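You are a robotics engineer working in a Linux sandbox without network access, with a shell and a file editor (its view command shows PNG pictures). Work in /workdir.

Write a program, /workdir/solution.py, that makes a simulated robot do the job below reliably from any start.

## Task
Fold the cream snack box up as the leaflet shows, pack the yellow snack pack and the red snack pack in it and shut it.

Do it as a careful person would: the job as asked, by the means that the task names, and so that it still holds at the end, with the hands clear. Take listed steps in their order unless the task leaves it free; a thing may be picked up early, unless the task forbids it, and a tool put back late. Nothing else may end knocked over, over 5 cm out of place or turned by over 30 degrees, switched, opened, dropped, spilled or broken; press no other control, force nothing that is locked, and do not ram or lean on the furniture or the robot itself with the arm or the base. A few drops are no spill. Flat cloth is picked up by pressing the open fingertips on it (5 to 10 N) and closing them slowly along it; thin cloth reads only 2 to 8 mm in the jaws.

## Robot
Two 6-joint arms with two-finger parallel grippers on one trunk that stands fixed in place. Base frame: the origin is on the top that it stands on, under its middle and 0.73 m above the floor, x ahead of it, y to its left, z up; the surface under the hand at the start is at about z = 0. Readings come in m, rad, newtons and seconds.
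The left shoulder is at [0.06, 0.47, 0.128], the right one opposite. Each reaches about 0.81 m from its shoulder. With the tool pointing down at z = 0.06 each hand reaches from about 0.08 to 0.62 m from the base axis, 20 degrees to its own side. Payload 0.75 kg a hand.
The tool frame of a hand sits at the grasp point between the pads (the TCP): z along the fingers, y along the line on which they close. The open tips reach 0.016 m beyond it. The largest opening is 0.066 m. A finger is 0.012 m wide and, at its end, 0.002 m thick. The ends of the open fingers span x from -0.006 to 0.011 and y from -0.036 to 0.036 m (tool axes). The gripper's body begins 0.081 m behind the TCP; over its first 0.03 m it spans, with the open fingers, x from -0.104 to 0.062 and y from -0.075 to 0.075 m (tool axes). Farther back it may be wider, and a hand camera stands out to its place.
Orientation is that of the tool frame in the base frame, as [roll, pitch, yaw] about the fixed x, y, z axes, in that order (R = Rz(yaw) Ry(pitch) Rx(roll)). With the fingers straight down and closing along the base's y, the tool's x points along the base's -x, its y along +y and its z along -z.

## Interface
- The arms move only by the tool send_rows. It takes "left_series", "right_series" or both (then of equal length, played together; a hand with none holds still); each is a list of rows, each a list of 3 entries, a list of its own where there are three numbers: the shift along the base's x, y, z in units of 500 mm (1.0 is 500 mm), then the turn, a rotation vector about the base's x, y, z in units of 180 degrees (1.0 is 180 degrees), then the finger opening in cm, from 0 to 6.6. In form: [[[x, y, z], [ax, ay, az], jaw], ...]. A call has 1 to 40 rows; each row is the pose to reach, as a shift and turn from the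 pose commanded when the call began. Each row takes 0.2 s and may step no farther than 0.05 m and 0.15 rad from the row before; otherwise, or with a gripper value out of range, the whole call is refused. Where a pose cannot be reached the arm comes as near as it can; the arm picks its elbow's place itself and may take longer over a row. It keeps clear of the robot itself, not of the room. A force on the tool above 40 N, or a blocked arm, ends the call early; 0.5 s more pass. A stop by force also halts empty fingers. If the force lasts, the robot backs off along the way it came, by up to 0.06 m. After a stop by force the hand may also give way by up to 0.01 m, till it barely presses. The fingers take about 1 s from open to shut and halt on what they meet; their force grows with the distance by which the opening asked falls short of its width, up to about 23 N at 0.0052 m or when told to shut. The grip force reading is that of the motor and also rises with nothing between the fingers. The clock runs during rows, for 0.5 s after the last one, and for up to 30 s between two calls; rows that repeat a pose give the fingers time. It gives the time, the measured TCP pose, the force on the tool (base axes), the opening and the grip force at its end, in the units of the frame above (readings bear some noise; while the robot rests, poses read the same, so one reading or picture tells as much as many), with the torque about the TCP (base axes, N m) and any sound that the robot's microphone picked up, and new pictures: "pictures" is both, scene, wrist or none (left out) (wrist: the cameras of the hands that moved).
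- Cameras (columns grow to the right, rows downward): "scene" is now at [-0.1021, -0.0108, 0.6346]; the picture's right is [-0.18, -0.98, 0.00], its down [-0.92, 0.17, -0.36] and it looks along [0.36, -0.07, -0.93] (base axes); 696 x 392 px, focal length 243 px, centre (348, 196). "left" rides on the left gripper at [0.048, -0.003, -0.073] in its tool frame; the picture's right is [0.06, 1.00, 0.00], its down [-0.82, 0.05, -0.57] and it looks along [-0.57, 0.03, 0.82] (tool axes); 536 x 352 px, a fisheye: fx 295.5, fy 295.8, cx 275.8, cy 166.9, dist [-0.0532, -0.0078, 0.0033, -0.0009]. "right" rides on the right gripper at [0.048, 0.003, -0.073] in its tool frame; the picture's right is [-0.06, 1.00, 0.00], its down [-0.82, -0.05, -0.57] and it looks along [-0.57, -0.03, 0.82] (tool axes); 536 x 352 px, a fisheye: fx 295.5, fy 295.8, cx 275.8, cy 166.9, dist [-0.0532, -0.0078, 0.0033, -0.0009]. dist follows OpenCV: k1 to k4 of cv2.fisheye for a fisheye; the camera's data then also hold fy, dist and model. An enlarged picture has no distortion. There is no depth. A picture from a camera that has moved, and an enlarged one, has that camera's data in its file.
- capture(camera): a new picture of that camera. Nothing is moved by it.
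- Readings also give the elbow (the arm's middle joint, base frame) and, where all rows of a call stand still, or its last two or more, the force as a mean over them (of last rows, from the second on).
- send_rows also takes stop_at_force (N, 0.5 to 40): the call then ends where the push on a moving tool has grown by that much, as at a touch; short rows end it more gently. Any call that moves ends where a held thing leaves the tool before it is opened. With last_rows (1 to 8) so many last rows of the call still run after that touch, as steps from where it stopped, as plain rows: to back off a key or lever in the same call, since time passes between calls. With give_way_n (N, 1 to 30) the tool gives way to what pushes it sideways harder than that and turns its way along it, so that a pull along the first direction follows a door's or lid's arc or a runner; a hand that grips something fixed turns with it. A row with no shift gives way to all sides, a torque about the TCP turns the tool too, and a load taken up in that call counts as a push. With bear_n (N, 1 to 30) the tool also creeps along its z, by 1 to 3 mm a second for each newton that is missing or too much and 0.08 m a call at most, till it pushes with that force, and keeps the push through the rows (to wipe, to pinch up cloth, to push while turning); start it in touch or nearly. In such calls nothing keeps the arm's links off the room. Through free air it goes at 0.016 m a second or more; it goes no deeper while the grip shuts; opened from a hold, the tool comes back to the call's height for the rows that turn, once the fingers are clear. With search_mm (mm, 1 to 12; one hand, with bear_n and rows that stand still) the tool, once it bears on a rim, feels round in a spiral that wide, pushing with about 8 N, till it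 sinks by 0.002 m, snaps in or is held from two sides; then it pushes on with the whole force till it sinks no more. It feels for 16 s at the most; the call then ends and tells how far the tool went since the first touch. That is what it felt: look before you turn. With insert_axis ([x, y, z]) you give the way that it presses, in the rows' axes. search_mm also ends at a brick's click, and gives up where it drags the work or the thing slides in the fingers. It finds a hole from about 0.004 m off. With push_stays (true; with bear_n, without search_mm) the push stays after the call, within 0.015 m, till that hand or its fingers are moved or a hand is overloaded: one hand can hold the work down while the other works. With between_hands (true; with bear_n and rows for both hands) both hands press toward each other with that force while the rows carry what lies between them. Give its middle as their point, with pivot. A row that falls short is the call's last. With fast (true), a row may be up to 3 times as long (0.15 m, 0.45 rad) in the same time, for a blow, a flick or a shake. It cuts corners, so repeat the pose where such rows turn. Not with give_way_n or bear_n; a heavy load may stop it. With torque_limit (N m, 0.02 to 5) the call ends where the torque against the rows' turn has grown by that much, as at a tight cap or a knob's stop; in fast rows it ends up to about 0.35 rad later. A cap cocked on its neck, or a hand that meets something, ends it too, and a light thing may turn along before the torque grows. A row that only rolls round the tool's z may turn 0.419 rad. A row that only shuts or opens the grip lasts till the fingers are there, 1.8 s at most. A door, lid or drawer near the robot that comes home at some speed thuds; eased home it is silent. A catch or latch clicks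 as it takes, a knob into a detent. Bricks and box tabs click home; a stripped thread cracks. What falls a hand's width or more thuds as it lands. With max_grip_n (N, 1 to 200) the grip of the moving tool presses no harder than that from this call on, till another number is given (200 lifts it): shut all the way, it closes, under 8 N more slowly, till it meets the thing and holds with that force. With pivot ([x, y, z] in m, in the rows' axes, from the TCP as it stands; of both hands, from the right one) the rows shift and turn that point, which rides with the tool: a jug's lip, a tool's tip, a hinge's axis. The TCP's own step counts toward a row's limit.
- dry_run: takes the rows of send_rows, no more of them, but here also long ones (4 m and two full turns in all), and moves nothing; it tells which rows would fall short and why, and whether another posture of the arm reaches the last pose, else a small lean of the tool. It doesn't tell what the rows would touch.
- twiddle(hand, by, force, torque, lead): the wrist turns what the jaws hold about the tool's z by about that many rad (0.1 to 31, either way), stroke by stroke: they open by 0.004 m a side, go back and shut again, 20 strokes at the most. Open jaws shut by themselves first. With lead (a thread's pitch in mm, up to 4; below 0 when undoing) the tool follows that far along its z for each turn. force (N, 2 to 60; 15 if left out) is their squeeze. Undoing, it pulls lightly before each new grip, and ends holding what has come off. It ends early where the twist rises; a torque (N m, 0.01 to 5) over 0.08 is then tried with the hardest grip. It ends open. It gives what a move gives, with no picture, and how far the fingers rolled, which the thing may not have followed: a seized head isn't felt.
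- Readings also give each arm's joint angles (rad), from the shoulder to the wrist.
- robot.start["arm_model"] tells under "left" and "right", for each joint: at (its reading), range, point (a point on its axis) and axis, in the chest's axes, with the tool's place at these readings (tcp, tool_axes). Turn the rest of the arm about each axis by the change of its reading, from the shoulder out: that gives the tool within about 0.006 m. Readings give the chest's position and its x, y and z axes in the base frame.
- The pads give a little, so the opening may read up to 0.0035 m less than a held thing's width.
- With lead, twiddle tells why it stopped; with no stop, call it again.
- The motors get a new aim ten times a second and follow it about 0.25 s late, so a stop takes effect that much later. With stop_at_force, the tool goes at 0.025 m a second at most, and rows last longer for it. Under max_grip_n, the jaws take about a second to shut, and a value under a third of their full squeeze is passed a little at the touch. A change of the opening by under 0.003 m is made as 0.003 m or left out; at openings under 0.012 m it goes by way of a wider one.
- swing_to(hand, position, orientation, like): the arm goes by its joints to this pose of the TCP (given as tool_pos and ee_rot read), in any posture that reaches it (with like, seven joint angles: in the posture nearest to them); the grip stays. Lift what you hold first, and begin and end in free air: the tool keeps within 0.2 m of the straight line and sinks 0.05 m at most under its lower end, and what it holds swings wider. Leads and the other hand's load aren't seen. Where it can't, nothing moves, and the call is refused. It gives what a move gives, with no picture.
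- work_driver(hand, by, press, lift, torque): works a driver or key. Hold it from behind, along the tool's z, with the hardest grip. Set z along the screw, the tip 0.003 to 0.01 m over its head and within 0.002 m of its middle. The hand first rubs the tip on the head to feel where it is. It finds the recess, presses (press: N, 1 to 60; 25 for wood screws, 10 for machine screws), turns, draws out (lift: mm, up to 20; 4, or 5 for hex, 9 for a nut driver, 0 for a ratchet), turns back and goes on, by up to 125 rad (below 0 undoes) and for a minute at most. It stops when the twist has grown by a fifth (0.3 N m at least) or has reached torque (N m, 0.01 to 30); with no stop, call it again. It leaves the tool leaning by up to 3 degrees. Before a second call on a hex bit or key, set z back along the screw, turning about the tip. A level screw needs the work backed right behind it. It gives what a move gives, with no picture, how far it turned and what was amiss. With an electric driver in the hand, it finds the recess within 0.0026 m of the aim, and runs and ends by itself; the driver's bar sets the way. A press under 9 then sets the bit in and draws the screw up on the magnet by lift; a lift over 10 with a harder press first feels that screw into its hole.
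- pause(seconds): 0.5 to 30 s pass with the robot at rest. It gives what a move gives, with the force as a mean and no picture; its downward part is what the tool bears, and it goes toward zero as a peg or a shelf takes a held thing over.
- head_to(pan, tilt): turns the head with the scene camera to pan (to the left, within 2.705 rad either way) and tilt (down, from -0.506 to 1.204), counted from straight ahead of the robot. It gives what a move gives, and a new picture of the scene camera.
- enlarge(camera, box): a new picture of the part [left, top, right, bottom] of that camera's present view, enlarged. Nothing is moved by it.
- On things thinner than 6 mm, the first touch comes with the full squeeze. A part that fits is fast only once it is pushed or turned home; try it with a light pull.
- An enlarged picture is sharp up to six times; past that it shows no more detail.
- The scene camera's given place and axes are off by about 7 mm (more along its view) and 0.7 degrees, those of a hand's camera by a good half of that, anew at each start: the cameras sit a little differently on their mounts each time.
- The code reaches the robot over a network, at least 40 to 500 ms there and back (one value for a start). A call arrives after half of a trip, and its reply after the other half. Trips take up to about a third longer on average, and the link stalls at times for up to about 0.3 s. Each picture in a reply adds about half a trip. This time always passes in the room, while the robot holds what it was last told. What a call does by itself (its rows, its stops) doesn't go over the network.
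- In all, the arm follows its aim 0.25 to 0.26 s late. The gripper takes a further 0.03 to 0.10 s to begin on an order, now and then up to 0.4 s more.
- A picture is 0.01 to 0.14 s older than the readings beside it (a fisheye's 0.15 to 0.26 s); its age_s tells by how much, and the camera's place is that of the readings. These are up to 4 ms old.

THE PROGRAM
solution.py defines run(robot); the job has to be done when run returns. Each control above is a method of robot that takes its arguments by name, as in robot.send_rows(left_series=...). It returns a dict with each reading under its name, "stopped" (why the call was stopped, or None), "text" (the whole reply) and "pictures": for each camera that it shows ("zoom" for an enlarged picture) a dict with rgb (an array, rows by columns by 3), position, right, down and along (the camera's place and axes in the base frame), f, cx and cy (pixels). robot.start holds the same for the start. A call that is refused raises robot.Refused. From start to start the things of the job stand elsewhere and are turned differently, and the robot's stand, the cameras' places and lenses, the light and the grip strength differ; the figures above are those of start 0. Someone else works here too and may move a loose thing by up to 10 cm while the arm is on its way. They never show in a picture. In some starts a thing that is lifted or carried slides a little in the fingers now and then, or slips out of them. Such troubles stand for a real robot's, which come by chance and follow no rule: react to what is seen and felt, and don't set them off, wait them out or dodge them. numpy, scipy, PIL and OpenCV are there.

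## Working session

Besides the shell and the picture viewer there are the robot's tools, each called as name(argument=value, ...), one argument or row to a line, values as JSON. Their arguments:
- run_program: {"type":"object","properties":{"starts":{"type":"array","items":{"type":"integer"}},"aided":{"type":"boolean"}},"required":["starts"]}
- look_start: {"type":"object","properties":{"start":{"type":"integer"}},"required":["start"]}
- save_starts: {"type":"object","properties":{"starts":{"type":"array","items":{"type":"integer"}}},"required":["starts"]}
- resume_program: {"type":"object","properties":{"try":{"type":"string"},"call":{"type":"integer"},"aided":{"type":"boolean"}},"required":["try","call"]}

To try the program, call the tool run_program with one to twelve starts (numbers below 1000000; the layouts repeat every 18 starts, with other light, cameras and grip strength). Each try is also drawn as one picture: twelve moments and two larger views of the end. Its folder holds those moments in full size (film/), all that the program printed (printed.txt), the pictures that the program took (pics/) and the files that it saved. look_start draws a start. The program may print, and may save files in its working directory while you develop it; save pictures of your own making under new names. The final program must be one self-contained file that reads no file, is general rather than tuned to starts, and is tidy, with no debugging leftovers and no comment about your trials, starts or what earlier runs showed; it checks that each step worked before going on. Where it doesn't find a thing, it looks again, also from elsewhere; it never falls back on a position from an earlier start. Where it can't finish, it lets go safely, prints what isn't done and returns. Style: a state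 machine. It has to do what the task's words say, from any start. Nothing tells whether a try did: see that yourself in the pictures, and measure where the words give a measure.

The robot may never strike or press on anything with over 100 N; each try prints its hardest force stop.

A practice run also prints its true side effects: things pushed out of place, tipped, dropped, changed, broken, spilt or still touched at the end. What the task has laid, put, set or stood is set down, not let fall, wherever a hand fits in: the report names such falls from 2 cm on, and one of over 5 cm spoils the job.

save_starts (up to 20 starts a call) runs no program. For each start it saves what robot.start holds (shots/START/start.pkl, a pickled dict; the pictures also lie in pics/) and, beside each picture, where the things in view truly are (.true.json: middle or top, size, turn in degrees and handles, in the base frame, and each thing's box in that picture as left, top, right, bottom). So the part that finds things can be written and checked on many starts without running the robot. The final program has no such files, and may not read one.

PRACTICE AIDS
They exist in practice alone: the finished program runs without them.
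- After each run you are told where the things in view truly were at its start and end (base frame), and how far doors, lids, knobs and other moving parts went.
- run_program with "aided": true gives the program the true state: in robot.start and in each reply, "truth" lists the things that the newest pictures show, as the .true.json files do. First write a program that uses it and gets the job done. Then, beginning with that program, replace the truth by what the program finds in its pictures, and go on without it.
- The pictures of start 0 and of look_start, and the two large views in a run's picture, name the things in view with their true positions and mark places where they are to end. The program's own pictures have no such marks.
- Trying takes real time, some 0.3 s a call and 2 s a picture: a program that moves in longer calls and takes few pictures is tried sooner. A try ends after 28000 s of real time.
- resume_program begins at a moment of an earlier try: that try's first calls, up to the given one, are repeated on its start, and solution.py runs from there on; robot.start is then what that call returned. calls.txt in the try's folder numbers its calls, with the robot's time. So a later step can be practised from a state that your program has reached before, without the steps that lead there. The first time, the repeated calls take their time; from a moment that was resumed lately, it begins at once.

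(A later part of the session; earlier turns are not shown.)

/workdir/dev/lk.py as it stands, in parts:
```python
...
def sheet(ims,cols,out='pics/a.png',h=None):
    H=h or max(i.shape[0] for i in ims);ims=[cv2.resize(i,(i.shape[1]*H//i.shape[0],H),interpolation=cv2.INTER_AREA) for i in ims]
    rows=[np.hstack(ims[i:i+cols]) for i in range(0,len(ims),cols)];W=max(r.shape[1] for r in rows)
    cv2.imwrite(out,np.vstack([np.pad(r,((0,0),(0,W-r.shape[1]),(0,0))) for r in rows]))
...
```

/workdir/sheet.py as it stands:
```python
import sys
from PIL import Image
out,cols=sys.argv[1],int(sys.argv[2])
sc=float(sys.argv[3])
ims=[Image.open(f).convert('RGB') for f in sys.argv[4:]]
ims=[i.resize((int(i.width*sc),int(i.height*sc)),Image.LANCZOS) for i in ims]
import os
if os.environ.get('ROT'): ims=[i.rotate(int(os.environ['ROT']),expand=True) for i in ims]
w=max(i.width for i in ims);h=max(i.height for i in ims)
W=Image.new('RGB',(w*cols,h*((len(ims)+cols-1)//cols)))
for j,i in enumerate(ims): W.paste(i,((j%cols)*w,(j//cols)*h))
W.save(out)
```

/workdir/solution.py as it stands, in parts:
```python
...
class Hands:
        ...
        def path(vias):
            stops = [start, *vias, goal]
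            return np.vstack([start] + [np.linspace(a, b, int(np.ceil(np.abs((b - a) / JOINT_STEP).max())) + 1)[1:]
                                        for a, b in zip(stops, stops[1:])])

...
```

run_program(
  starts=[253,251,246,248,239,242],
)

```text
start 253: the program ran to its end; ended at 1604 s after 682 calls; force stops 0; side effects: none; picture: runs/108_start253/film.png
truly, at the start (base frame, m): cream snack box middle [0.104, -0.173, 0.002], turned 162.0 degrees; yellow snack pack middle [0.176, 0.221, 0.02], turned 107.0 degrees; cream snack box inside top [0.104, -0.174, 0.003], turned 162.0 degrees; red snack pack middle [0.145, 0.31, 0.02], turned 111.0 degrees; box leaflet middle [0.481, -0.107, 0.133], turned -100.0 degrees; cream snack box left front ear middle [0.253, -0.102, 0.002], turned to -0.0 degrees (shut 90.0, open 0.0); cream snack box left side middle [0.218, -0.209, 0.002], turned to 0.0 degrees (shut 90.0, open 0.0); cream snack box wall top middle [0.148, -0.038, 0.002], turned to -0.0 degrees (shut 90.0, open 0.0); cream snack box front wall middle [0.139, -0.066, 0.002], turned to -0.0 degrees (shut 90.0, open 0.0); cream snack box inner wall middle [0.157, -0.011, 0.002], turned to -0.0 degrees (shut 90.0, open 0.0); small board middle [0.161, 0.266, 0.005], turned 109.0 degrees; cream snack box left back ear middle [0.184, -0.316, 0.002], turned to 0.0 degrees (shut 90.0, open 0.0); cream snack box back wall middle [0.07, -0.279, 0.002], turned to -0.0 degrees (shut 90.0, open 0.0); cream snack box right front ear middle [0.025, -0.029, 0.002], turned to -0.0 degrees (shut 90.0, open 0.0); cream snack box right side middle [-0.009, -0.136, 0.002], turned to 0.0 degrees (shut 90.0, open 0.0); cream snack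 box left lid wing middle [0.14, -0.418, 0.002], turned to 0.0 degrees (shut 90.0, open 0.0)
truly, at the end (base frame, m): cream snack box middle [0.188, -0.044, 0.002], turned 139.0 degrees; cream snack box inside top [0.187, -0.045, 0.003], turned 139.0 degrees; red snack pack middle [0.205, -0.077, 0.014], turned 138.0 degrees; small board middle [0.161, 0.266, 0.005], turned 109.0 degrees; box leaflet middle [0.481, -0.107, 0.133], turned -100.0 degrees
truly, parts that move: cream snack box left front ear turns from 90 (shut) to 0 (open) degrees: -0 at the start, -36.4 to 154.9 on the way, 89.6 at the end; cream snack box left side turns from 90 (shut) to 0 (open) degrees: 0 at the start, 0 to 148.6 on the way, 90.7 at the end; cream snack box wall top turns from 90 (shut) to 0 (open) degrees: -0 at the start, -0 to 97.6 on the way, 87.5 at the end; cream snack box front wall turns from 90 (shut) to 0 (open) degrees: -0 at the start, -0.1 to 90.6 on the way, 89.4 at the end; cream snack box inner wall turns from 90 (shut) to 0 (open) degrees: -0 at the start, -0 to 110.8 on the way, 91.7 at the end; cream snack box left back ear turns from 90 (shut) to 0 (open) degrees: 0 at the start, -36.3 to 149.2 on the way, 89.5 at the end; cream snack box back wall turns from 90 (shut) to 0 (open) degrees: -0 at the start, -2 to 90.5 on the way, 87.6 at the end; cream snack box right front ear turns from 90 (shut) to 0 (open) degrees: -0 at the start, -39.3 to 154.9 on the way, 89.6 at the end
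The box is folded, packed and shut.

start 251: the program ran to its end; ended at 2024 s after 877 calls; force stops 1, the hardest at 40 N; side effects: none; picture: runs/108_start251/film.png
truly, at the start (base frame, m): cream snack box middle [0.115, -0.244, 0.002], turned 145.0 degrees; yellow snack pack middle [0.202, 0.132, 0.02], turned -35.0 degrees; cream snack box inside top [0.114, -0.245, 0.003], turned 145.0 degrees; red snack pack middle [0.281, 0.081, 0.02], turned -31.0 degrees; cream snack box left side middle [0.213, -0.313, 0.002], turned to 0.0 degrees (shut 90.0, open 0.0); box leaflet middle [0.489, -0.222, 0.133], turned -90.0 degrees; cream snack box left back ear middle [0.148, -0.404, 0.002], turned to 0.0 degrees (shut 90.0, open 0.0); cream snack box left front ear middle [0.277, -0.221, 0.002], turned to -0.0 degrees (shut 90.0, open 0.0); cream snack box back wall middle [0.05, -0.335, 0.002], turned to -0.0 degrees (shut 90.0, open 0.0); cream snack box front wall middle [0.18, -0.152, 0.002], turned to -0.0 degrees (shut 90.0, open 0.0); cream snack box wall top middle [0.196, -0.128, 0.002], turned to -0.0 degrees (shut 90.0, open 0.0); cream snack box inner wall middle [0.213, -0.105, 0.002], turned to -0.0 degrees (shut 90.0, open 0.0); cream snack box lid middle [-0.011, -0.423, 0.002], turned to -0.0 degrees (shut 90.0, open 0.0)
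truly, at the end (base frame, m): cream snack box middle [0.134, -0.166, 0.002], turned -43.0 degrees; yellow snack pack middle [0.117, -0.135, 0.014], turned -44.0 degrees; red snack pack middle [0.167, -0.191, 0.014], turned 137.0 degrees; box leaflet middle [0.489, -0.222, 0.133], turned -90.0 degrees; cream snack box right side middle [0.204, -0.23, 0.027], turned to 89.8 degrees (shut 90.0, open 0.0); cream snack box right lid wing middle [0.202, -0.223, 0.032], turned to 92.2 degrees (shut 90.0, open 0.0)
truly, parts that move: cream snack box left side turns from 90 (shut) to 0 (open) degrees: 0 at the start, 0 to 150.5 on the way, 90.9 at the end; cream snack box left back ear turns from 90 (shut) to 0 (open) degrees: 0 at the start, -43.9 to 144.4 on the way, 89.5 at the end; cream snack box left front ear turns from 90 (shut) to 0 (open) degrees: -0 at the start, -43.9 to 154.4 on the way, 89.6 at the end; cream snack box back wall turns from 90 (shut) to 0 (open) degrees: -0 at the start, -2.1 to 90.5 on the way, 87.6 at the end; cream snack box front wall turns from 90 (shut) to 0 (open) degrees: -0 at the start, -0.1 to 90.6 on the way, 89.5 at the end; cream snack box wall top turns from 90 (shut) to 0 (open) degrees: -0 at the start, -0.2 to 97.6 on the way, 94.3 at the end; cream snack box inner wall turns from 90 (shut) to 0 (open) degrees: -0 at the start, -0 to 111.2 on the way, 84.9 at the end; cream snack box lid turns from 90 (shut) to 0 (open) degrees: -0 at the start, -1.6 to 92.8 on the way, 92.8 at the end
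While raising the sides: stopped in row 3 (right hand): the force on the tool passed its limit at 40 N (the readings are from after the stop); the commanded pose is now the measured one
The box is folded, packed and shut.

start 246: the program ran to its end; ended at 1595 s after 717 calls; force stops 0; side effects: none; picture: runs/108_start246/film.png
truly, at the start (base frame, m): cream snack box middle [0.108, -0.27, 0.002], turned 169.0 degrees; yellow snack pack middle [0.013, 0.21, 0.02], turned -38.0 degrees; cream snack box inside top [0.107, -0.272, 0.003], turned 169.0 degrees; red snack pack middle [0.089, 0.155, 0.02], turned -34.0 degrees; box leaflet middle [0.402, -0.247, 0.133], turned -89.0 degrees; cream snack box left back ear middle [0.203, -0.403, 0.002], turned to 0.0 degrees (shut 90.0, open 0.0); cream snack box left lid wing middle [0.171, -0.51, 0.002], turned to 0.0 degrees (shut 90.0, open 0.0); cream snack box left side middle [0.225, -0.294, 0.002], turned to 0.0 degrees (shut 90.0, open 0.0); cream snack box back wall middle [0.086, -0.38, 0.002], turned to -0.0 degrees (shut 90.0, open 0.0); cream snack box lid middle [0.065, -0.485, 0.002], turned to 0.0 degrees (shut 90.0, open 0.0); cream snack box left front ear middle [0.247, -0.183, 0.002], turned to -0.0 degrees (shut 90.0, open 0.0); cream snack box lid flap middle [0.044, -0.586, 0.002], turned to 0.0 degrees (shut 90.0, open 0.0)
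truly, at the end (base frame, m): cream snack box middle [0.315, 0.186, 0.002], turned 160.0 degrees; yellow snack pack middle [0.281, 0.189, 0.014], turned -17.0 degrees; red snack pack middle [0.352, 0.168, 0.014], turned -18.0 degrees; box leaflet middle [0.402, -0.247, 0.133], turned -89.0 degrees; cream snack box wall top middle [0.344, 0.264, 0.052], turned to 94.8 degrees (shut 90.0, open 0.0); cream snack box front wall middle [0.345, 0.267, 0.027], turned to 89.5 degrees (shut 90.0, open 0.0); cream snack box lid flap middle [0.341, 0.256, 0.031], turned to 87.1 degrees (shut 90.0, open 0.0); cream snack box inner wall middle [0.342, 0.261, 0.027], turned to 84.3 degrees (shut 90.0, open 0.0); cream snack box lid middle [0.313, 0.179, 0.052], turned to 92.6 degrees (shut 90.0, open 0.0); cream snack box right lid wing middle [0.23, 0.213, 0.032], turned to 92.5 degrees (shut 90.0, open 0.0); cream snack box right side middle [0.227, 0.218, 0.027], turned to 91.1 degrees (shut 90.0, open 0.0); cream snack box left lid wing middle [0.397, 0.151, 0.032], turned to 91.3 degrees (shut 90.0, open 0.0); cream snack box left side middle [0.403, 0.153, 0.027], turned to 91.0 degrees (shut 90.0, open 0.0)
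truly, parts that move: cream snack box left back ear turns from 90 (shut) to 0 (open) degrees: 0 at the start, -50.6 to 164.3 on the way, 90.7 at the end; cream snack box left lid wing turns from 90 (shut) to 0 (open) degrees: 0 at the start, 0 to 160.2 on the way, 91.3 at the end; cream snack box left side turns from 90 (shut) to 0 (open) degrees: 0 at the start, 0 to 152.4 on the way, 91 at the end; cream snack box back wall turns from 90 (shut) to 0 (open) degrees: -0 at the start, -2.1 to 90.7 on the way, 87.6 at the end; cream snack box lid turns from 90 (shut) to 0 (open) degrees: 0 at the start, -1 to 92.6 on the way, 92.6 at the end; cream snack box left front ear turns from 90 (shut) to 0 (open) degrees: -0 at the start, -50.6 to 144.7 on the way, 89.6 at the end; cream snack box lid flap turns from 90 (shut) to 0 (open) degrees: 0 at the start, 0 to 117.4 on the way, 87.1 at the end; cream snack box inner wall turns from 90 (shut) to 0 (open) degrees: -0 at the start, -0 to 109.8 on the way, 84.3 at the end
The box is folded, packed and shut.

start 248: the program ran to its end; ended at 2769 s after 1186 calls; force stops 0; side effects: none; picture: runs/108_start248/film.png
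truly, at the start (base frame, m): cream snack box middle [0.188, 0.069, 0.002], turned -7.0 degrees; yellow snack pack middle [0.157, -0.205, 0.02], turned -82.0 degrees; cream snack box inside top [0.188, 0.071, 0.003], turned -7.0 degrees; red snack pack middle [0.174, -0.298, 0.02], turned -78.0 degrees; cream snack box right side middle [0.307, 0.054, 0.002], turned to 0.0 degrees (shut 90.0, open 0.0); cream snack box right front ear middle [0.292, -0.058, 0.002], turned to -0.0 degrees (shut 90.0, open 0.0); cream snack box right back ear middle [0.32, 0.165, 0.002], turned to 0.0 degrees (shut 90.0, open 0.0); cream snack box front wall middle [0.174, -0.043, 0.002], turned to -0.0 degrees (shut 90.0, open 0.0); cream snack box back wall middle [0.202, 0.18, 0.002], turned to -0.0 degrees (shut 90.0, open 0.0); cream snack box wall top middle [0.17, -0.071, 0.002], turned to -0.0 degrees (shut 90.0, open 0.0); cream snack box inner wall middle [0.167, -0.099, 0.002], turned to -0.0 degrees (shut 90.0, open 0.0); cream snack box right lid wing middle [0.324, 0.276, 0.002], turned to 0.0 degrees (shut 90.0, open 0.0); small board middle [0.165, -0.252, 0.005], turned -80.0 degrees; cream snack box lid middle [0.215, 0.286, 0.002], turned to -0.0 degrees (shut 90.0, open 0.0); cream snack box left side middle [0.069, 0.084, 0.002], turned to 0.0 degrees (shut 90.0, open 0.0); cream snack box left front ear middle [0.055, -0.028, 0.002], turned to -0.0 degrees (shut 90.0, open 0.0)
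truly, at the end (base frame, m): cream snack box middle [0.136, 0.158, 0.002], turned -140.0 degrees; cream snack box inside top [0.137, 0.157, 0.003], turned -140.0 degrees; red snack pack middle [0.174, 0.174, 0.014], turned -139.0 degrees; cream snack box left side middle [0.208, 0.219, 0.027], turned to 89.8 degrees (shut 90.0, open 0.0); cream snack box left lid wing middle [0.207, 0.212, 0.032], turned to 92.4 degrees (shut 90.0, open 0.0); cream snack box left front ear middle [0.132, 0.264, 0.027], turned to 89.6 degrees (shut 90.0, open 0.0); small board middle [0.165, -0.252, 0.005], turned -80.0 degrees
truly, parts that move: cream snack box right side turns from 90 (shut) to 0 (open) degrees: 0 at the start, 0 to 147.5 on the way, 91 at the end; cream snack box right front ear turns from 90 (shut) to 0 (open) degrees: -0 at the start, -30.4 to 159.9 on the way, 89.6 at the end; cream snack box right back ear turns from 90 (shut) to 0 (open) degrees: 0 at the start, -30.3 to 145.9 on the way, 89.5 at the end; cream snack box front wall turns from 90 (shut) to 0 (open) degrees: -0 at the start, -0.1 to 90.6 on the way, 89.5 at the end; cream snack box back wall turns from 90 (shut) to 0 (open) degrees: -0 at the start, -2.4 to 90.5 on the way, 87.6 at the end; cream snack box wall top turns from 90 (shut) to 0 (open) degrees: -0 at the start, -0.1 to 98.1 on the way, 94.8 at the end; cream snack box inner wall turns from 90 (shut) to 0 (open) degrees: -0 at the start, -0.1 to 111 on the way, 84.4 at the end; cream snack box right lid wing turns from 90 (shut) to 0 (open) degrees: 0 at the start, -6.9 to 159.1 on the way, 91 at the end
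The box is folded, packed and shut.

start 239: the program ran to its end; ended at 2863 s after 1158 calls; force stops 0; side effects: none; picture: runs/108_start239/film.png
truly, at the start (base frame, m): cream snack box middle [0.124, 0.232, 0.002], turned -20.0 degrees; yellow snack pack middle [0.207, -0.164, 0.02], turned -150.0 degrees; cream snack box inside top [0.124, 0.234, 0.003], turned -20.0 degrees; red snack pack middle [0.128, -0.214, 0.02], turned -146.0 degrees; cream snack box right lid wing middle [0.303, 0.404, 0.002], turned to 0.0 degrees (shut 90.0, open 0.0); cream snack box right back ear middle [0.274, 0.297, 0.002], turned to 0.0 degrees (shut 90.0, open 0.0); cream snack box lid middle [0.199, 0.438, 0.002], turned to 0.0 degrees (shut 90.0, open 0.0); cream snack box lid flap middle [0.234, 0.535, 0.002], turned to 0.0 degrees (shut 90.0, open 0.0); cream snack box back wall middle [0.162, 0.338, 0.002], turned to -0.0 degrees (shut 90.0, open 0.0); cream snack box right side middle [0.236, 0.192, 0.002], turned to 0.0 degrees (shut 90.0, open 0.0); cream snack box left back ear middle [0.05, 0.378, 0.002], turned to 0.0 degrees (shut 90.0, open 0.0); small board middle [0.168, -0.189, 0.005], turned -148.0 degrees; cream snack box right front ear middle [0.198, 0.086, 0.002], turned to -0.0 degrees (shut 90.0, open 0.0); cream snack box left side middle [0.011, 0.273, 0.002], turned to 0.0 degrees (shut 90.0, open 0.0); cream snack box front wall middle [0.085, 0.127, 0.002], turned to -0.0 degrees (shut 90.0, open 0.0)
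truly, at the end (base frame, m): cream snack box middle [0.14, 0.159, 0.002], turned -135.0 degrees; cream snack box inside top [0.141, 0.157, 0.003], turned -135.0 degrees; cream snack box left side middle [0.207, 0.225, 0.027], turned to 89.6 degrees (shut 90.0, open 0.0); cream snack box left lid wing middle [0.206, 0.218, 0.032], turned to 91.9 degrees (shut 90.0, open 0.0); cream snack box left front ear middle [0.127, 0.264, 0.027], turned to 89.6 degrees (shut 90.0, open 0.0)
truly, parts that move: cream snack box right lid wing turns from 90 (shut) to 0 (open) degrees: 0 at the start, -0.2 to 159.6 on the way, 93.1 at the end; cream snack box right back ear turns from 90 (shut) to 0 (open) degrees: 0 at the start, -40.6 to 145.9 on the way, 89.4 at the end; cream snack box lid turns from 90 (shut) to 0 (open) degrees: 0 at the start, -15 to 93.1 on the way, 93.1 at the end; cream snack box lid flap turns from 90 (shut) to 0 (open) degrees: 0 at the start, 0 to 115.3 on the way, 86.6 at the end; cream snack box back wall turns from 90 (shut) to 0 (open) degrees: -0 at the start, -2.9 to 90.5 on the way, 87.6 at the end; cream snack box right side turns from 90 (shut) to 0 (open) degrees: 0 at the start, 0 to 149.9 on the way, 89.7 at the end; cream snack box left back ear turns from 90 (shut) to 0 (open) degrees: 0 at the start, -32.4 to 150.5 on the way, 89.4 at the end; cream snack box right front ear turns from 90 (shut) to 0 (open) degrees: -0 at the start, -40.7 to 162 on the way, 89.6 at the end
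The box is folded, packed and shut.

start 242: the program ran to its end; ended at 1551 s after 687 calls; force stops 0; side effects: none; picture: runs/108_start242/film.png
truly, at the start (base frame, m): cream snack box middle [0.218, 0.135, 0.002], turned 9.0 degrees; yellow snack pack middle [0.112, -0.227, 0.02], turned 19.0 degrees; cream snack box inside top [0.218, 0.136, 0.003], turned 9.0 degrees; red snack pack middle [0.2, -0.194, 0.02], turned 23.0 degrees; cream snack box right front ear middle [0.354, 0.043, 0.002], turned to -0.0 degrees (shut 90.0, open 0.0); cream snack box right side middle [0.336, 0.154, 0.002], turned to 0.0 degrees (shut 90.0, open 0.0); cream snack box front wall middle [0.236, 0.024, 0.002], turned to -0.0 degrees (shut 90.0, open 0.0); cream snack box wall top middle [0.241, -0.005, 0.002], turned to -0.0 degrees (shut 90.0, open 0.0); cream snack box inner wall middle [0.246, -0.033, 0.002], turned to -0.0 degrees (shut 90.0, open 0.0); cream snack box right back ear middle [0.317, 0.265, 0.002], turned to 0.0 degrees (shut 90.0, open 0.0); cream snack box left front ear middle [0.119, 0.004, 0.002], turned to -0.0 degrees (shut 90.0, open 0.0); cream snack box back wall middle [0.199, 0.245, 0.002], turned to -0.0 degrees (shut 90.0, open 0.0); cream snack box left side middle [0.1, 0.115, 0.002], turned to 0.0 degrees (shut 90.0, open 0.0); small board middle [0.156, -0.211, 0.005], turned 21.0 degrees; cream snack box left back ear middle [0.082, 0.225, 0.002], turned to 0.0 degrees (shut 90.0, open 0.0); cream snack box right lid wing middle [0.289, 0.372, 0.002], turned to 0.0 degrees (shut 90.0, open 0.0)
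truly, at the end (base frame, m): cream snack box middle [0.205, 0.114, 0.002], turned -178.0 degrees; cream snack box inside top [0.205, 0.113, 0.003], turned -178.0 degrees; cream snack box left front ear middle [0.267, 0.2, 0.026], turned to 89.6 degrees (shut 90.0, open 0.0); cream snack box wall top middle [0.202, 0.198, 0.052], turned to 94.7 degrees (shut 90.0, open 0.0); cream snack box front wall middle [0.202, 0.201, 0.027], turned to 89.5 degrees (shut 90.0, open 0.0); cream snack box inner wall middle [0.203, 0.194, 0.027], turned to 84.4 degrees (shut 90.0, open 0.0); cream snack box lid flap middle [0.203, 0.19, 0.03], turned to 86.8 degrees (shut 90.0, open 0.0)
truly, parts that move: cream snack box right front ear turns from 90 (shut) to 0 (open) degrees: -0 at the start, -44 to 162.6 on the way, 89.6 at the end; cream snack box right side turns from 90 (shut) to 0 (open) degrees: 0 at the start, 0 to 150.6 on the way, 90.1 at the end; cream snack box front wall turns from 90 (shut) to 0 (open) degrees: -0 at the start, -0.1 to 90.6 on the way, 89.5 at the end; cream snack box wall top turns from 90 (shut) to 0 (open) degrees: -0 at the start, -0.1 to 97.6 on the way, 94.7 at the end; cream snack box inner wall turns from 90 (shut) to 0 (open) degrees: -0 at the start, -0 to 111.5 on the way, 84.4 at the end; cream snack box right back ear turns from 90 (shut) to 0 (open) degrees: 0 at the start, -44 to 160.1 on the way, 90.3 at the end; cream snack box left front ear turns from 90 (shut) to 0 (open) degrees: -0 at the start, -42.5 to 153 on the way, 89.6 at the end; cream snack box back wall turns from 90 (shut) to 0 (open) degrees: -0 at the start, -2.5 to 90.6 on the way, 87.6 at the end
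The box is folded, packed and shut.
```

run_program(
  starts=[234,237,240,244],
)

```text
start 234: the program ran to its end; ended at 1769 s after 709 calls; force stops 0; side effects: none; picture: runs/109_start234/film.png
truly, at the start (base frame, m): cream snack box middle [0.124, -0.226, 0.002], turned -169.0 degrees; yellow snack pack middle [0.212, 0.21, 0.02], turned -50.0 degrees; cream snack box inside top [0.124, -0.228, 0.003], turned -169.0 degrees; red snack pack middle [0.275, 0.14, 0.02], turned -46.0 degrees; cream snack box left front ear middle [0.219, -0.092, 0.002], turned to -0.0 degrees (shut 90.0, open 0.0); box leaflet middle [0.458, -0.204, 0.133], turned -92.0 degrees; small board middle [0.244, 0.175, 0.005], turned -48.0 degrees; cream snack box left back ear middle [0.263, -0.312, 0.002], turned to 0.0 degrees (shut 90.0, open 0.0); cream snack box left side middle [0.241, -0.203, 0.002], turned to 0.0 degrees (shut 90.0, open 0.0); cream snack box left lid wing middle [0.275, -0.423, 0.002], turned to 0.0 degrees (shut 90.0, open 0.0); cream snack box inner wall middle [0.09, -0.06, 0.002], turned to -0.0 degrees (shut 90.0, open 0.0); cream snack box wall top middle [0.096, -0.088, 0.002], turned to -0.0 degrees (shut 90.0, open 0.0); cream snack box back wall middle [0.146, -0.336, 0.002], turned to -0.0 degrees (shut 90.0, open 0.0); cream snack box front wall middle [0.102, -0.116, 0.002], turned to -0.0 degrees (shut 90.0, open 0.0); cream snack box lid middle [0.168, -0.441, 0.002], turned to 0.0 degrees (shut 90.0, open 0.0); cream snack box lid flap middle [0.188, -0.542, 0.002], turned to 0.0 degrees (shut 90.0, open 0.0)
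truly, at the end (base frame, m): cream snack box middle [0.153, -0.152, 0.002], turned -40.0 degrees; yellow snack pack middle [0.135, -0.12, 0.014], turned -41.0 degrees; cream snack box inside top [0.154, -0.151, 0.003], turned -40.0 degrees; red snack pack middle [0.188, -0.167, 0.014], turned 139.0 degrees; box leaflet middle [0.458, -0.204, 0.133], turned -92.0 degrees; cream snack box right side middle [0.226, -0.212, 0.027], turned to 89.8 degrees (shut 90.0, open 0.0); cream snack box right lid wing middle [0.224, -0.206, 0.031], turned to 92.6 degrees (shut 90.0, open 0.0); cream snack box right front ear middle [0.15, -0.258, 0.027], turned to 89.6 degrees (shut 90.0, open 0.0)
truly, parts that move: cream snack box left front ear turns from 90 (shut) to 0 (open) degrees: -0 at the start, -43.5 to 151 on the way, 89.6 at the end; cream snack box left back ear turns from 90 (shut) to 0 (open) degrees: 0 at the start, -43.5 to 151.9 on the way, 89.5 at the end; cream snack box left side turns from 90 (shut) to 0 (open) degrees: 0 at the start, 0 to 150.5 on the way, 91.2 at the end; cream snack box left lid wing turns from 90 (shut) to 0 (open) degrees: 0 at the start, 0 to 160 on the way, 94.2 at the end; cream snack box inner wall turns from 90 (shut) to 0 (open) degrees: -0 at the start, -0 to 110.4 on the way, 84.6 at the end; cream snack box wall top turns from 90 (shut) to 0 (open) degrees: -0 at the start, -0.1 to 97.1 on the way, 94.6 at the end; cream snack box back wall turns from 90 (shut) to 0 (open) degrees: -0 at the start, -2 to 90.5 on the way, 87.6 at the end; cream snack box front wall turns from 90 (shut) to 0 (open) degrees: -0 at the start, -0.1 to 90.6 on the way, 89.5 at the end
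While raising the back wall: a pose was out of reach
The box is folded, packed and shut.

start 237: the program ran to its end; ended at 1873 s after 836 calls; force stops 0; side effects: none; picture: runs/109_start237/film.png
truly, at the start (base frame, m): cream snack box middle [0.098, -0.185, 0.002], turned 149.0 degrees; yellow snack pack middle [0.164, 0.213, 0.02], turned 171.0 degrees; cream snack box inside top [0.097, -0.186, 0.003], turned 149.0 degrees; red snack pack middle [0.071, 0.224, 0.02], turned 175.0 degrees; box leaflet middle [0.45, -0.164, 0.133], turned -79.0 degrees; cream snack box left front ear middle [0.258, -0.15, 0.002], turned to -0.0 degrees (shut 90.0, open 0.0); cream snack box inner wall middle [0.185, -0.039, 0.002], turned to -0.0 degrees (shut 90.0, open 0.0); cream snack box wall top middle [0.17, -0.064, 0.002], turned to -0.0 degrees (shut 90.0, open 0.0); cream snack box front wall middle [0.155, -0.088, 0.002], turned to -0.0 degrees (shut 90.0, open 0.0); cream snack box left side middle [0.2, -0.246, 0.002], turned to 0.0 degrees (shut 90.0, open 0.0); small board middle [0.118, 0.218, 0.005], turned 173.0 degrees; cream snack box right front ear middle [0.053, -0.027, 0.002], turned to -0.0 degrees (shut 90.0, open 0.0); cream snack box right side middle [-0.005, -0.123, 0.002], turned to 0.0 degrees (shut 90.0, open 0.0); cream snack box left back ear middle [0.143, -0.342, 0.002], turned to 0.0 degrees (shut 90.0, open 0.0); cream snack box back wall middle [0.04, -0.281, 0.002], turned to -0.0 degrees (shut 90.0, open 0.0); cream snack box right back ear middle [-0.062, -0.219, 0.002], turned to 0.0 degrees (shut 90.0, open 0.0)
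truly, at the end (base frame, m): cream snack box middle [0.19, 0.021, 0.002], turned 180.0 degrees; yellow snack pack middle [0.225, 0.008, 0.014], turned 180.0 degrees; cream snack box inside top [0.19, 0.019, 0.003], turned 180.0 degrees; red snack pack middle [0.153, 0.009, 0.014], turned -180.0 degrees; box leaflet middle [0.45, -0.164, 0.133], turned -79.0 degrees
truly, parts that move: cream snack box left front ear turns from 90 (shut) to 0 (open) degrees: -0 at the start, -45.9 to 147 on the way, 89.6 at the end; cream snack box inner wall turns from 90 (shut) to 0 (open) degrees: -0 at the start, -0.2 to 110.2 on the way, 92.2 at the end; cream snack box wall top turns from 90 (shut) to 0 (open) degrees: -0 at the start, -0.4 to 98.2 on the way, 86.9 at the end; cream snack box front wall turns from 90 (shut) to 0 (open) degrees: -0 at the start, -0.1 to 90.6 on the way, 89.4 at the end; cream snack box left side turns from 90 (shut) to 0 (open) degrees: 0 at the start, 0 to 151 on the way, 91.2 at the end; cream snack box right front ear turns from 90 (shut) to 0 (open) degrees: -0 at the start, -58.5 to 155.1 on the way, 89.6 at the end; cream snack box right side turns from 90 (shut) to 0 (open) degrees: 0 at the start, 0 to 154.6 on the way, 89.4 at the end; cream snack box left back ear turns from 90 (shut) to 0 (open) degrees: 0 at the start, -45.9 to 156.8 on the way, 89.8 at the end
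The box is folded, packed and shut.

start 240: the program ran to its end; ended at 1560 s after 714 calls; force stops 0; side effects: none; picture: runs/109_start240/film.png
truly, at the start (base frame, m): cream snack box middle [0.135, -0.14, 0.002], turned -180.0 degrees; yellow snack pack middle [0.164, 0.227, 0.02], turned -94.0 degrees; cream snack box inside top [0.135, -0.142, 0.003], turned -180.0 degrees; red snack pack middle [0.16, 0.133, 0.02], turned -90.0 degrees; box leaflet middle [0.461, -0.215, 0.133], turned -86.0 degrees; cream snack box left side middle [0.255, -0.139, 0.002], turned to 0.0 degrees (shut 90.0, open 0.0); cream snack box left back ear middle [0.255, -0.251, 0.002], turned to 0.0 degrees (shut 90.0, open 0.0); cream snack box left front ear middle [0.254, -0.027, 0.002], turned to -0.0 degrees (shut 90.0, open 0.0); cream snack box left lid wing middle [0.245, -0.362, 0.002], turned to 0.0 degrees (shut 90.0, open 0.0); small board middle [0.162, 0.18, 0.005], turned -92.0 degrees; cream snack box inner wall middle [0.134, 0.03, 0.002], turned to -0.0 degrees (shut 90.0, open 0.0); cream snack box back wall middle [0.135, -0.252, 0.002], turned to -0.0 degrees (shut 90.0, open 0.0); cream snack box wall top middle [0.135, 0.001, 0.002], turned to -0.0 degrees (shut 90.0, open 0.0); cream snack box front wall middle [0.135, -0.028, 0.002], turned to -0.0 degrees (shut 90.0, open 0.0); cream snack box lid middle [0.136, -0.359, 0.002], turned to 0.0 degrees (shut 90.0, open 0.0); cream snack box right side middle [0.015, -0.14, 0.002], turned to 0.0 degrees (shut 90.0, open 0.0)
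truly, at the end (base frame, m): cream snack box middle [0.131, -0.158, 0.002], turned -43.0 degrees; yellow snack pack middle [0.113, -0.126, 0.014], turned -44.0 degrees; red snack pack middle [0.166, -0.171, 0.014], turned -44.0 degrees; box leaflet middle [0.461, -0.215, 0.133], turned -86.0 degrees; cream snack box right side middle [0.2, -0.222, 0.027], turned to 89.6 degrees (shut 90.0, open 0.0); cream snack box right lid wing middle [0.199, -0.215, 0.031], turned to 91.8 degrees (shut 90.0, open 0.0)
truly, parts that move: cream snack box left side turns from 90 (shut) to 0 (open) degrees: 0 at the start, 0 to 148.9 on the way, 90.9 at the end; cream snack box left back ear turns from 90 (shut) to 0 (open) degrees: 0 at the start, -37.7 to 146.7 on the way, 89.5 at the end; cream snack box left front ear turns from 90 (shut) to 0 (open) degrees: -0 at the start, -37.8 to 153.1 on the way, 89.6 at the end; cream snack box left lid wing turns from 90 (shut) to 0 (open) degrees: 0 at the start, 0 to 158.4 on the way, 91.2 at the end; cream snack box inner wall turns from 90 (shut) to 0 (open) degrees: -0 at the start, -0 to 118.1 on the way, 85.8 at the end; cream snack box back wall turns from 90 (shut) to 0 (open) degrees: -0 at the start, -2 to 90.5 on the way, 87.6 at the end; cream snack box wall top turns from 90 (shut) to 0 (open) degrees: -0 at the start, -0.1 to 97.2 on the way, 93.4 at the end; cream snack box front wall turns from 90 (shut) to 0 (open) degrees: -0 at the start, -0.1 to 90.8 on the way, 89.5 at the end
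The box is folded, packed and shut.

start 244: the program ran to its end; ended at 1828 s after 752 calls; force stops 0; side effects: none; picture: runs/109_start244/film.png
truly, at the start (base frame, m): cream snack box middle [0.06, -0.191, 0.002], turned -177.0 degrees; yellow snack pack middle [0.051, 0.173, 0.02], turned 24.0 degrees; cream snack box inside top [0.06, -0.193, 0.003], turned -177.0 degrees; red snack pack middle [0.136, 0.214, 0.02], turned 28.0 degrees; cream snack box left front ear middle [0.174, -0.073, 0.002], turned to -0.0 degrees (shut 90.0, open 0.0); box leaflet middle [0.454, -0.15, 0.133], turned -87.0 degrees; cream snack box left lid wing middle [0.181, -0.408, 0.002], turned to 0.0 degrees (shut 90.0, open 0.0); cream snack box left side middle [0.18, -0.185, 0.002], turned to 0.0 degrees (shut 90.0, open 0.0); cream snack box inner wall middle [0.052, -0.022, 0.002], turned to -0.0 degrees (shut 90.0, open 0.0); cream snack box wall top middle [0.053, -0.05, 0.002], turned to -0.0 degrees (shut 90.0, open 0.0); cream snack box left back ear middle [0.185, -0.297, 0.002], turned to 0.0 degrees (shut 90.0, open 0.0); cream snack box front wall middle [0.054, -0.079, 0.002], turned to -0.0 degrees (shut 90.0, open 0.0); small board middle [0.093, 0.193, 0.005], turned 26.0 degrees; cream snack box lid flap middle [0.077, -0.512, 0.002], turned to 0.0 degrees (shut 90.0, open 0.0); cream snack box lid middle [0.071, -0.41, 0.002], turned to 0.0 degrees (shut 90.0, open 0.0); cream snack box back wall middle [0.066, -0.303, 0.002], turned to -0.0 degrees (shut 90.0, open 0.0)
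truly, at the end (base frame, m): cream snack box middle [0.221, 0.006, 0.002], turned 149.0 degrees; yellow snack pack middle [0.249, -0.022, 0.014], turned -31.0 degrees; red snack pack middle [0.184, 0.016, 0.014], turned -30.0 degrees; box leaflet middle [0.454, -0.15, 0.133], turned -87.0 degrees
truly, parts that move: cream snack box left front ear turns from 90 (shut) to 0 (open) degrees: -0 at the start, -44.6 to 147.1 on the way, 89.6 at the end; cream snack box left lid wing turns from 90 (shut) to 0 (open) degrees: 0 at the start, 0 to 157.8 on the way, 89.7 at the end; cream snack box left side turns from 90 (shut) to 0 (open) degrees: 0 at the start, 0 to 151 on the way, 89.4 at the end; cream snack box inner wall turns from 90 (shut) to 0 (open) degrees: -0 at the start, -0 to 111 on the way, 87.5 at the end; cream snack box wall top turns from 90 (shut) to 0 (open) degrees: -0 at the start, -0.1 to 97.4 on the way, 91.7 at the end; cream snack box left back ear turns from 90 (shut) to 0 (open) degrees: 0 at the start, -44.5 to 148.6 on the way, 89.4 at the end; cream snack box front wall turns from 90 (shut) to 0 (open) degrees: -0 at the start, -0.1 to 90.6 on the way, 89.4 at the end; cream snack box lid flap turns from 90 (shut) to 0 (open) degrees: 0 at the start, 0 to 115.4 on the way, 86.3 at the end
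The box is folded, packed and shut.
```

```bash
cd /workdir; cmp solution.py old/solution_108.py && echo same; F=""; G=""; for d in runs/108_start* runs/109_start*; do echo $d $(cmp $d/solution.py solution.py) $(wc -l < $d/printed.txt); F="$F $(ls $d/pics/*_zoom.png | sort -V | tail -1)"; done; python sheet.py pics/ends.png 4 0.55 $F
python - <<'EOF'
import glob,re,os
from PIL import Image
import numpy as np,cv2
ds=sorted(glob.glob('runs/108_start*'))+sorted(glob.glob('runs/109_start*'))
out=[]
for d in ds:
    zs=sorted(glob.glob(d+'/pics/*_zoom.png'),key=lambda f:int(os.path.basename(f).split('_')[0]))
    best=zs[-1]
    for f in zs[::-1]:
        h=cv2.cvtColor(np.array(Image.open(f).convert('RGB')),cv2.COLOR_RGB2HSV).astype(int)
        yellow=((h[...,0]>20)&(h[...,0]<32)&(h[...,1]>180)&(h[...,2]>90)).sum()
        red=(((h[...,0]<6)|(h[...,0]>172))&(h[...,1]>170)&(h[...,2]>80)).sum()
        if yellow>500 and red>500: best=f;break
    out.append(best)
os.system('python sheet.py pics/packs.png 4 0.55 '+' '.join(out))
EOF
```

```text
same
runs/108_start239 1
runs/108_start242 1
runs/108_start246 1
runs/108_start248 1
runs/108_start251 2
runs/108_start253 1
runs/109_start234 2
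runs/109_start237 1
runs/109_start240 1
runs/109_start244 1
```

View /workdir/pics/ends.png

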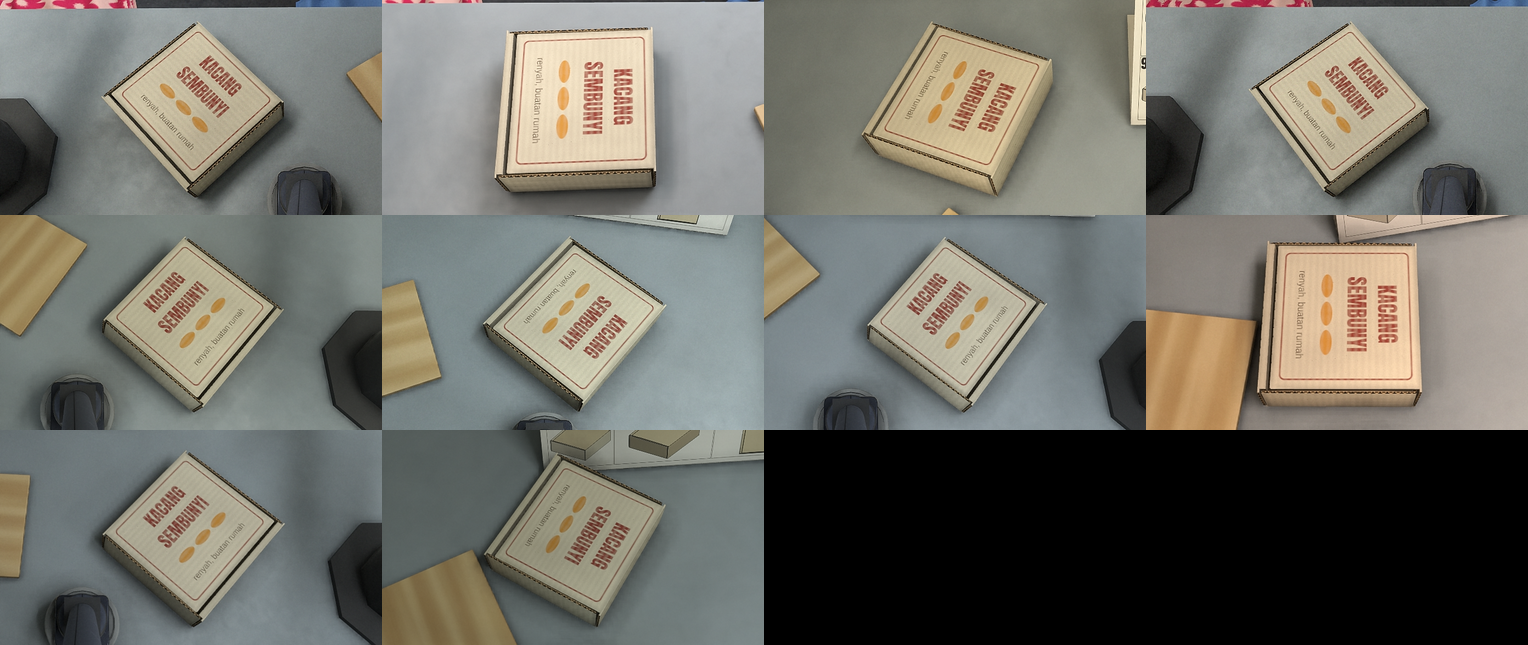

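View /workdir/pics/packs.png

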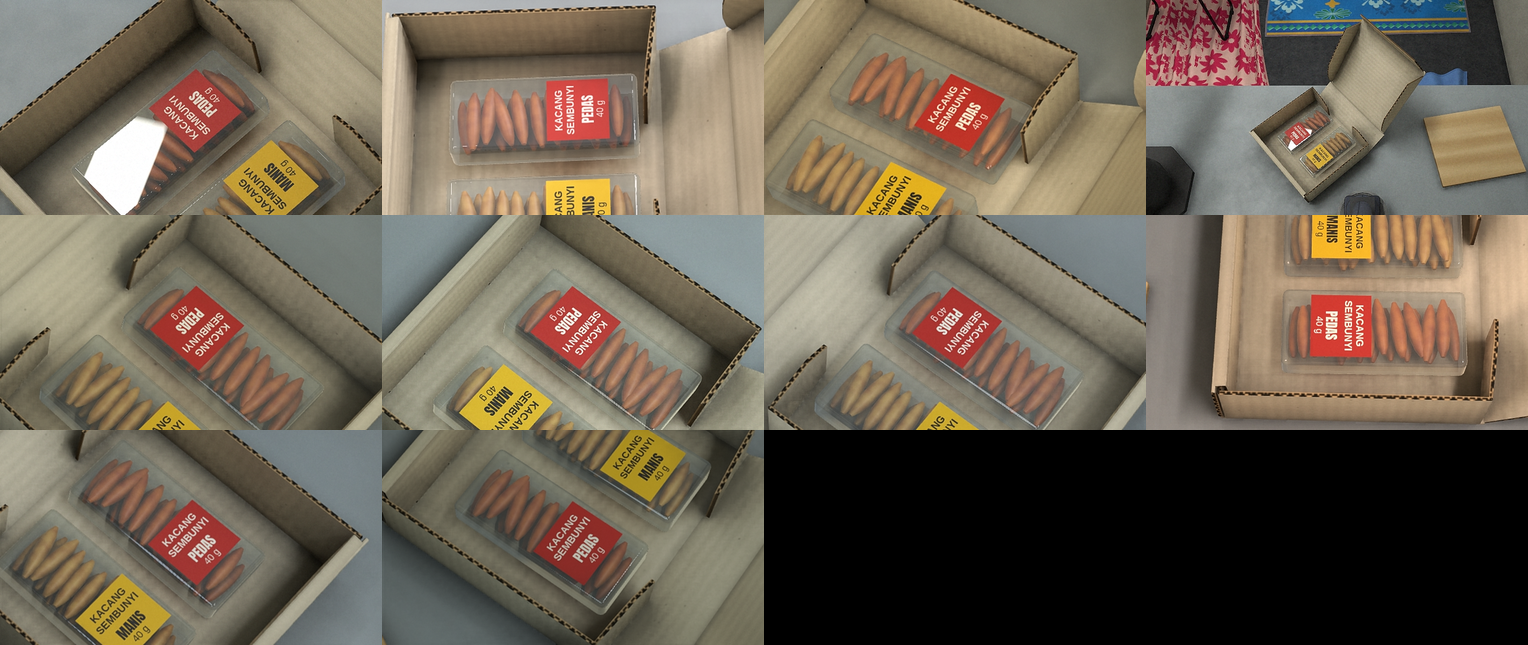

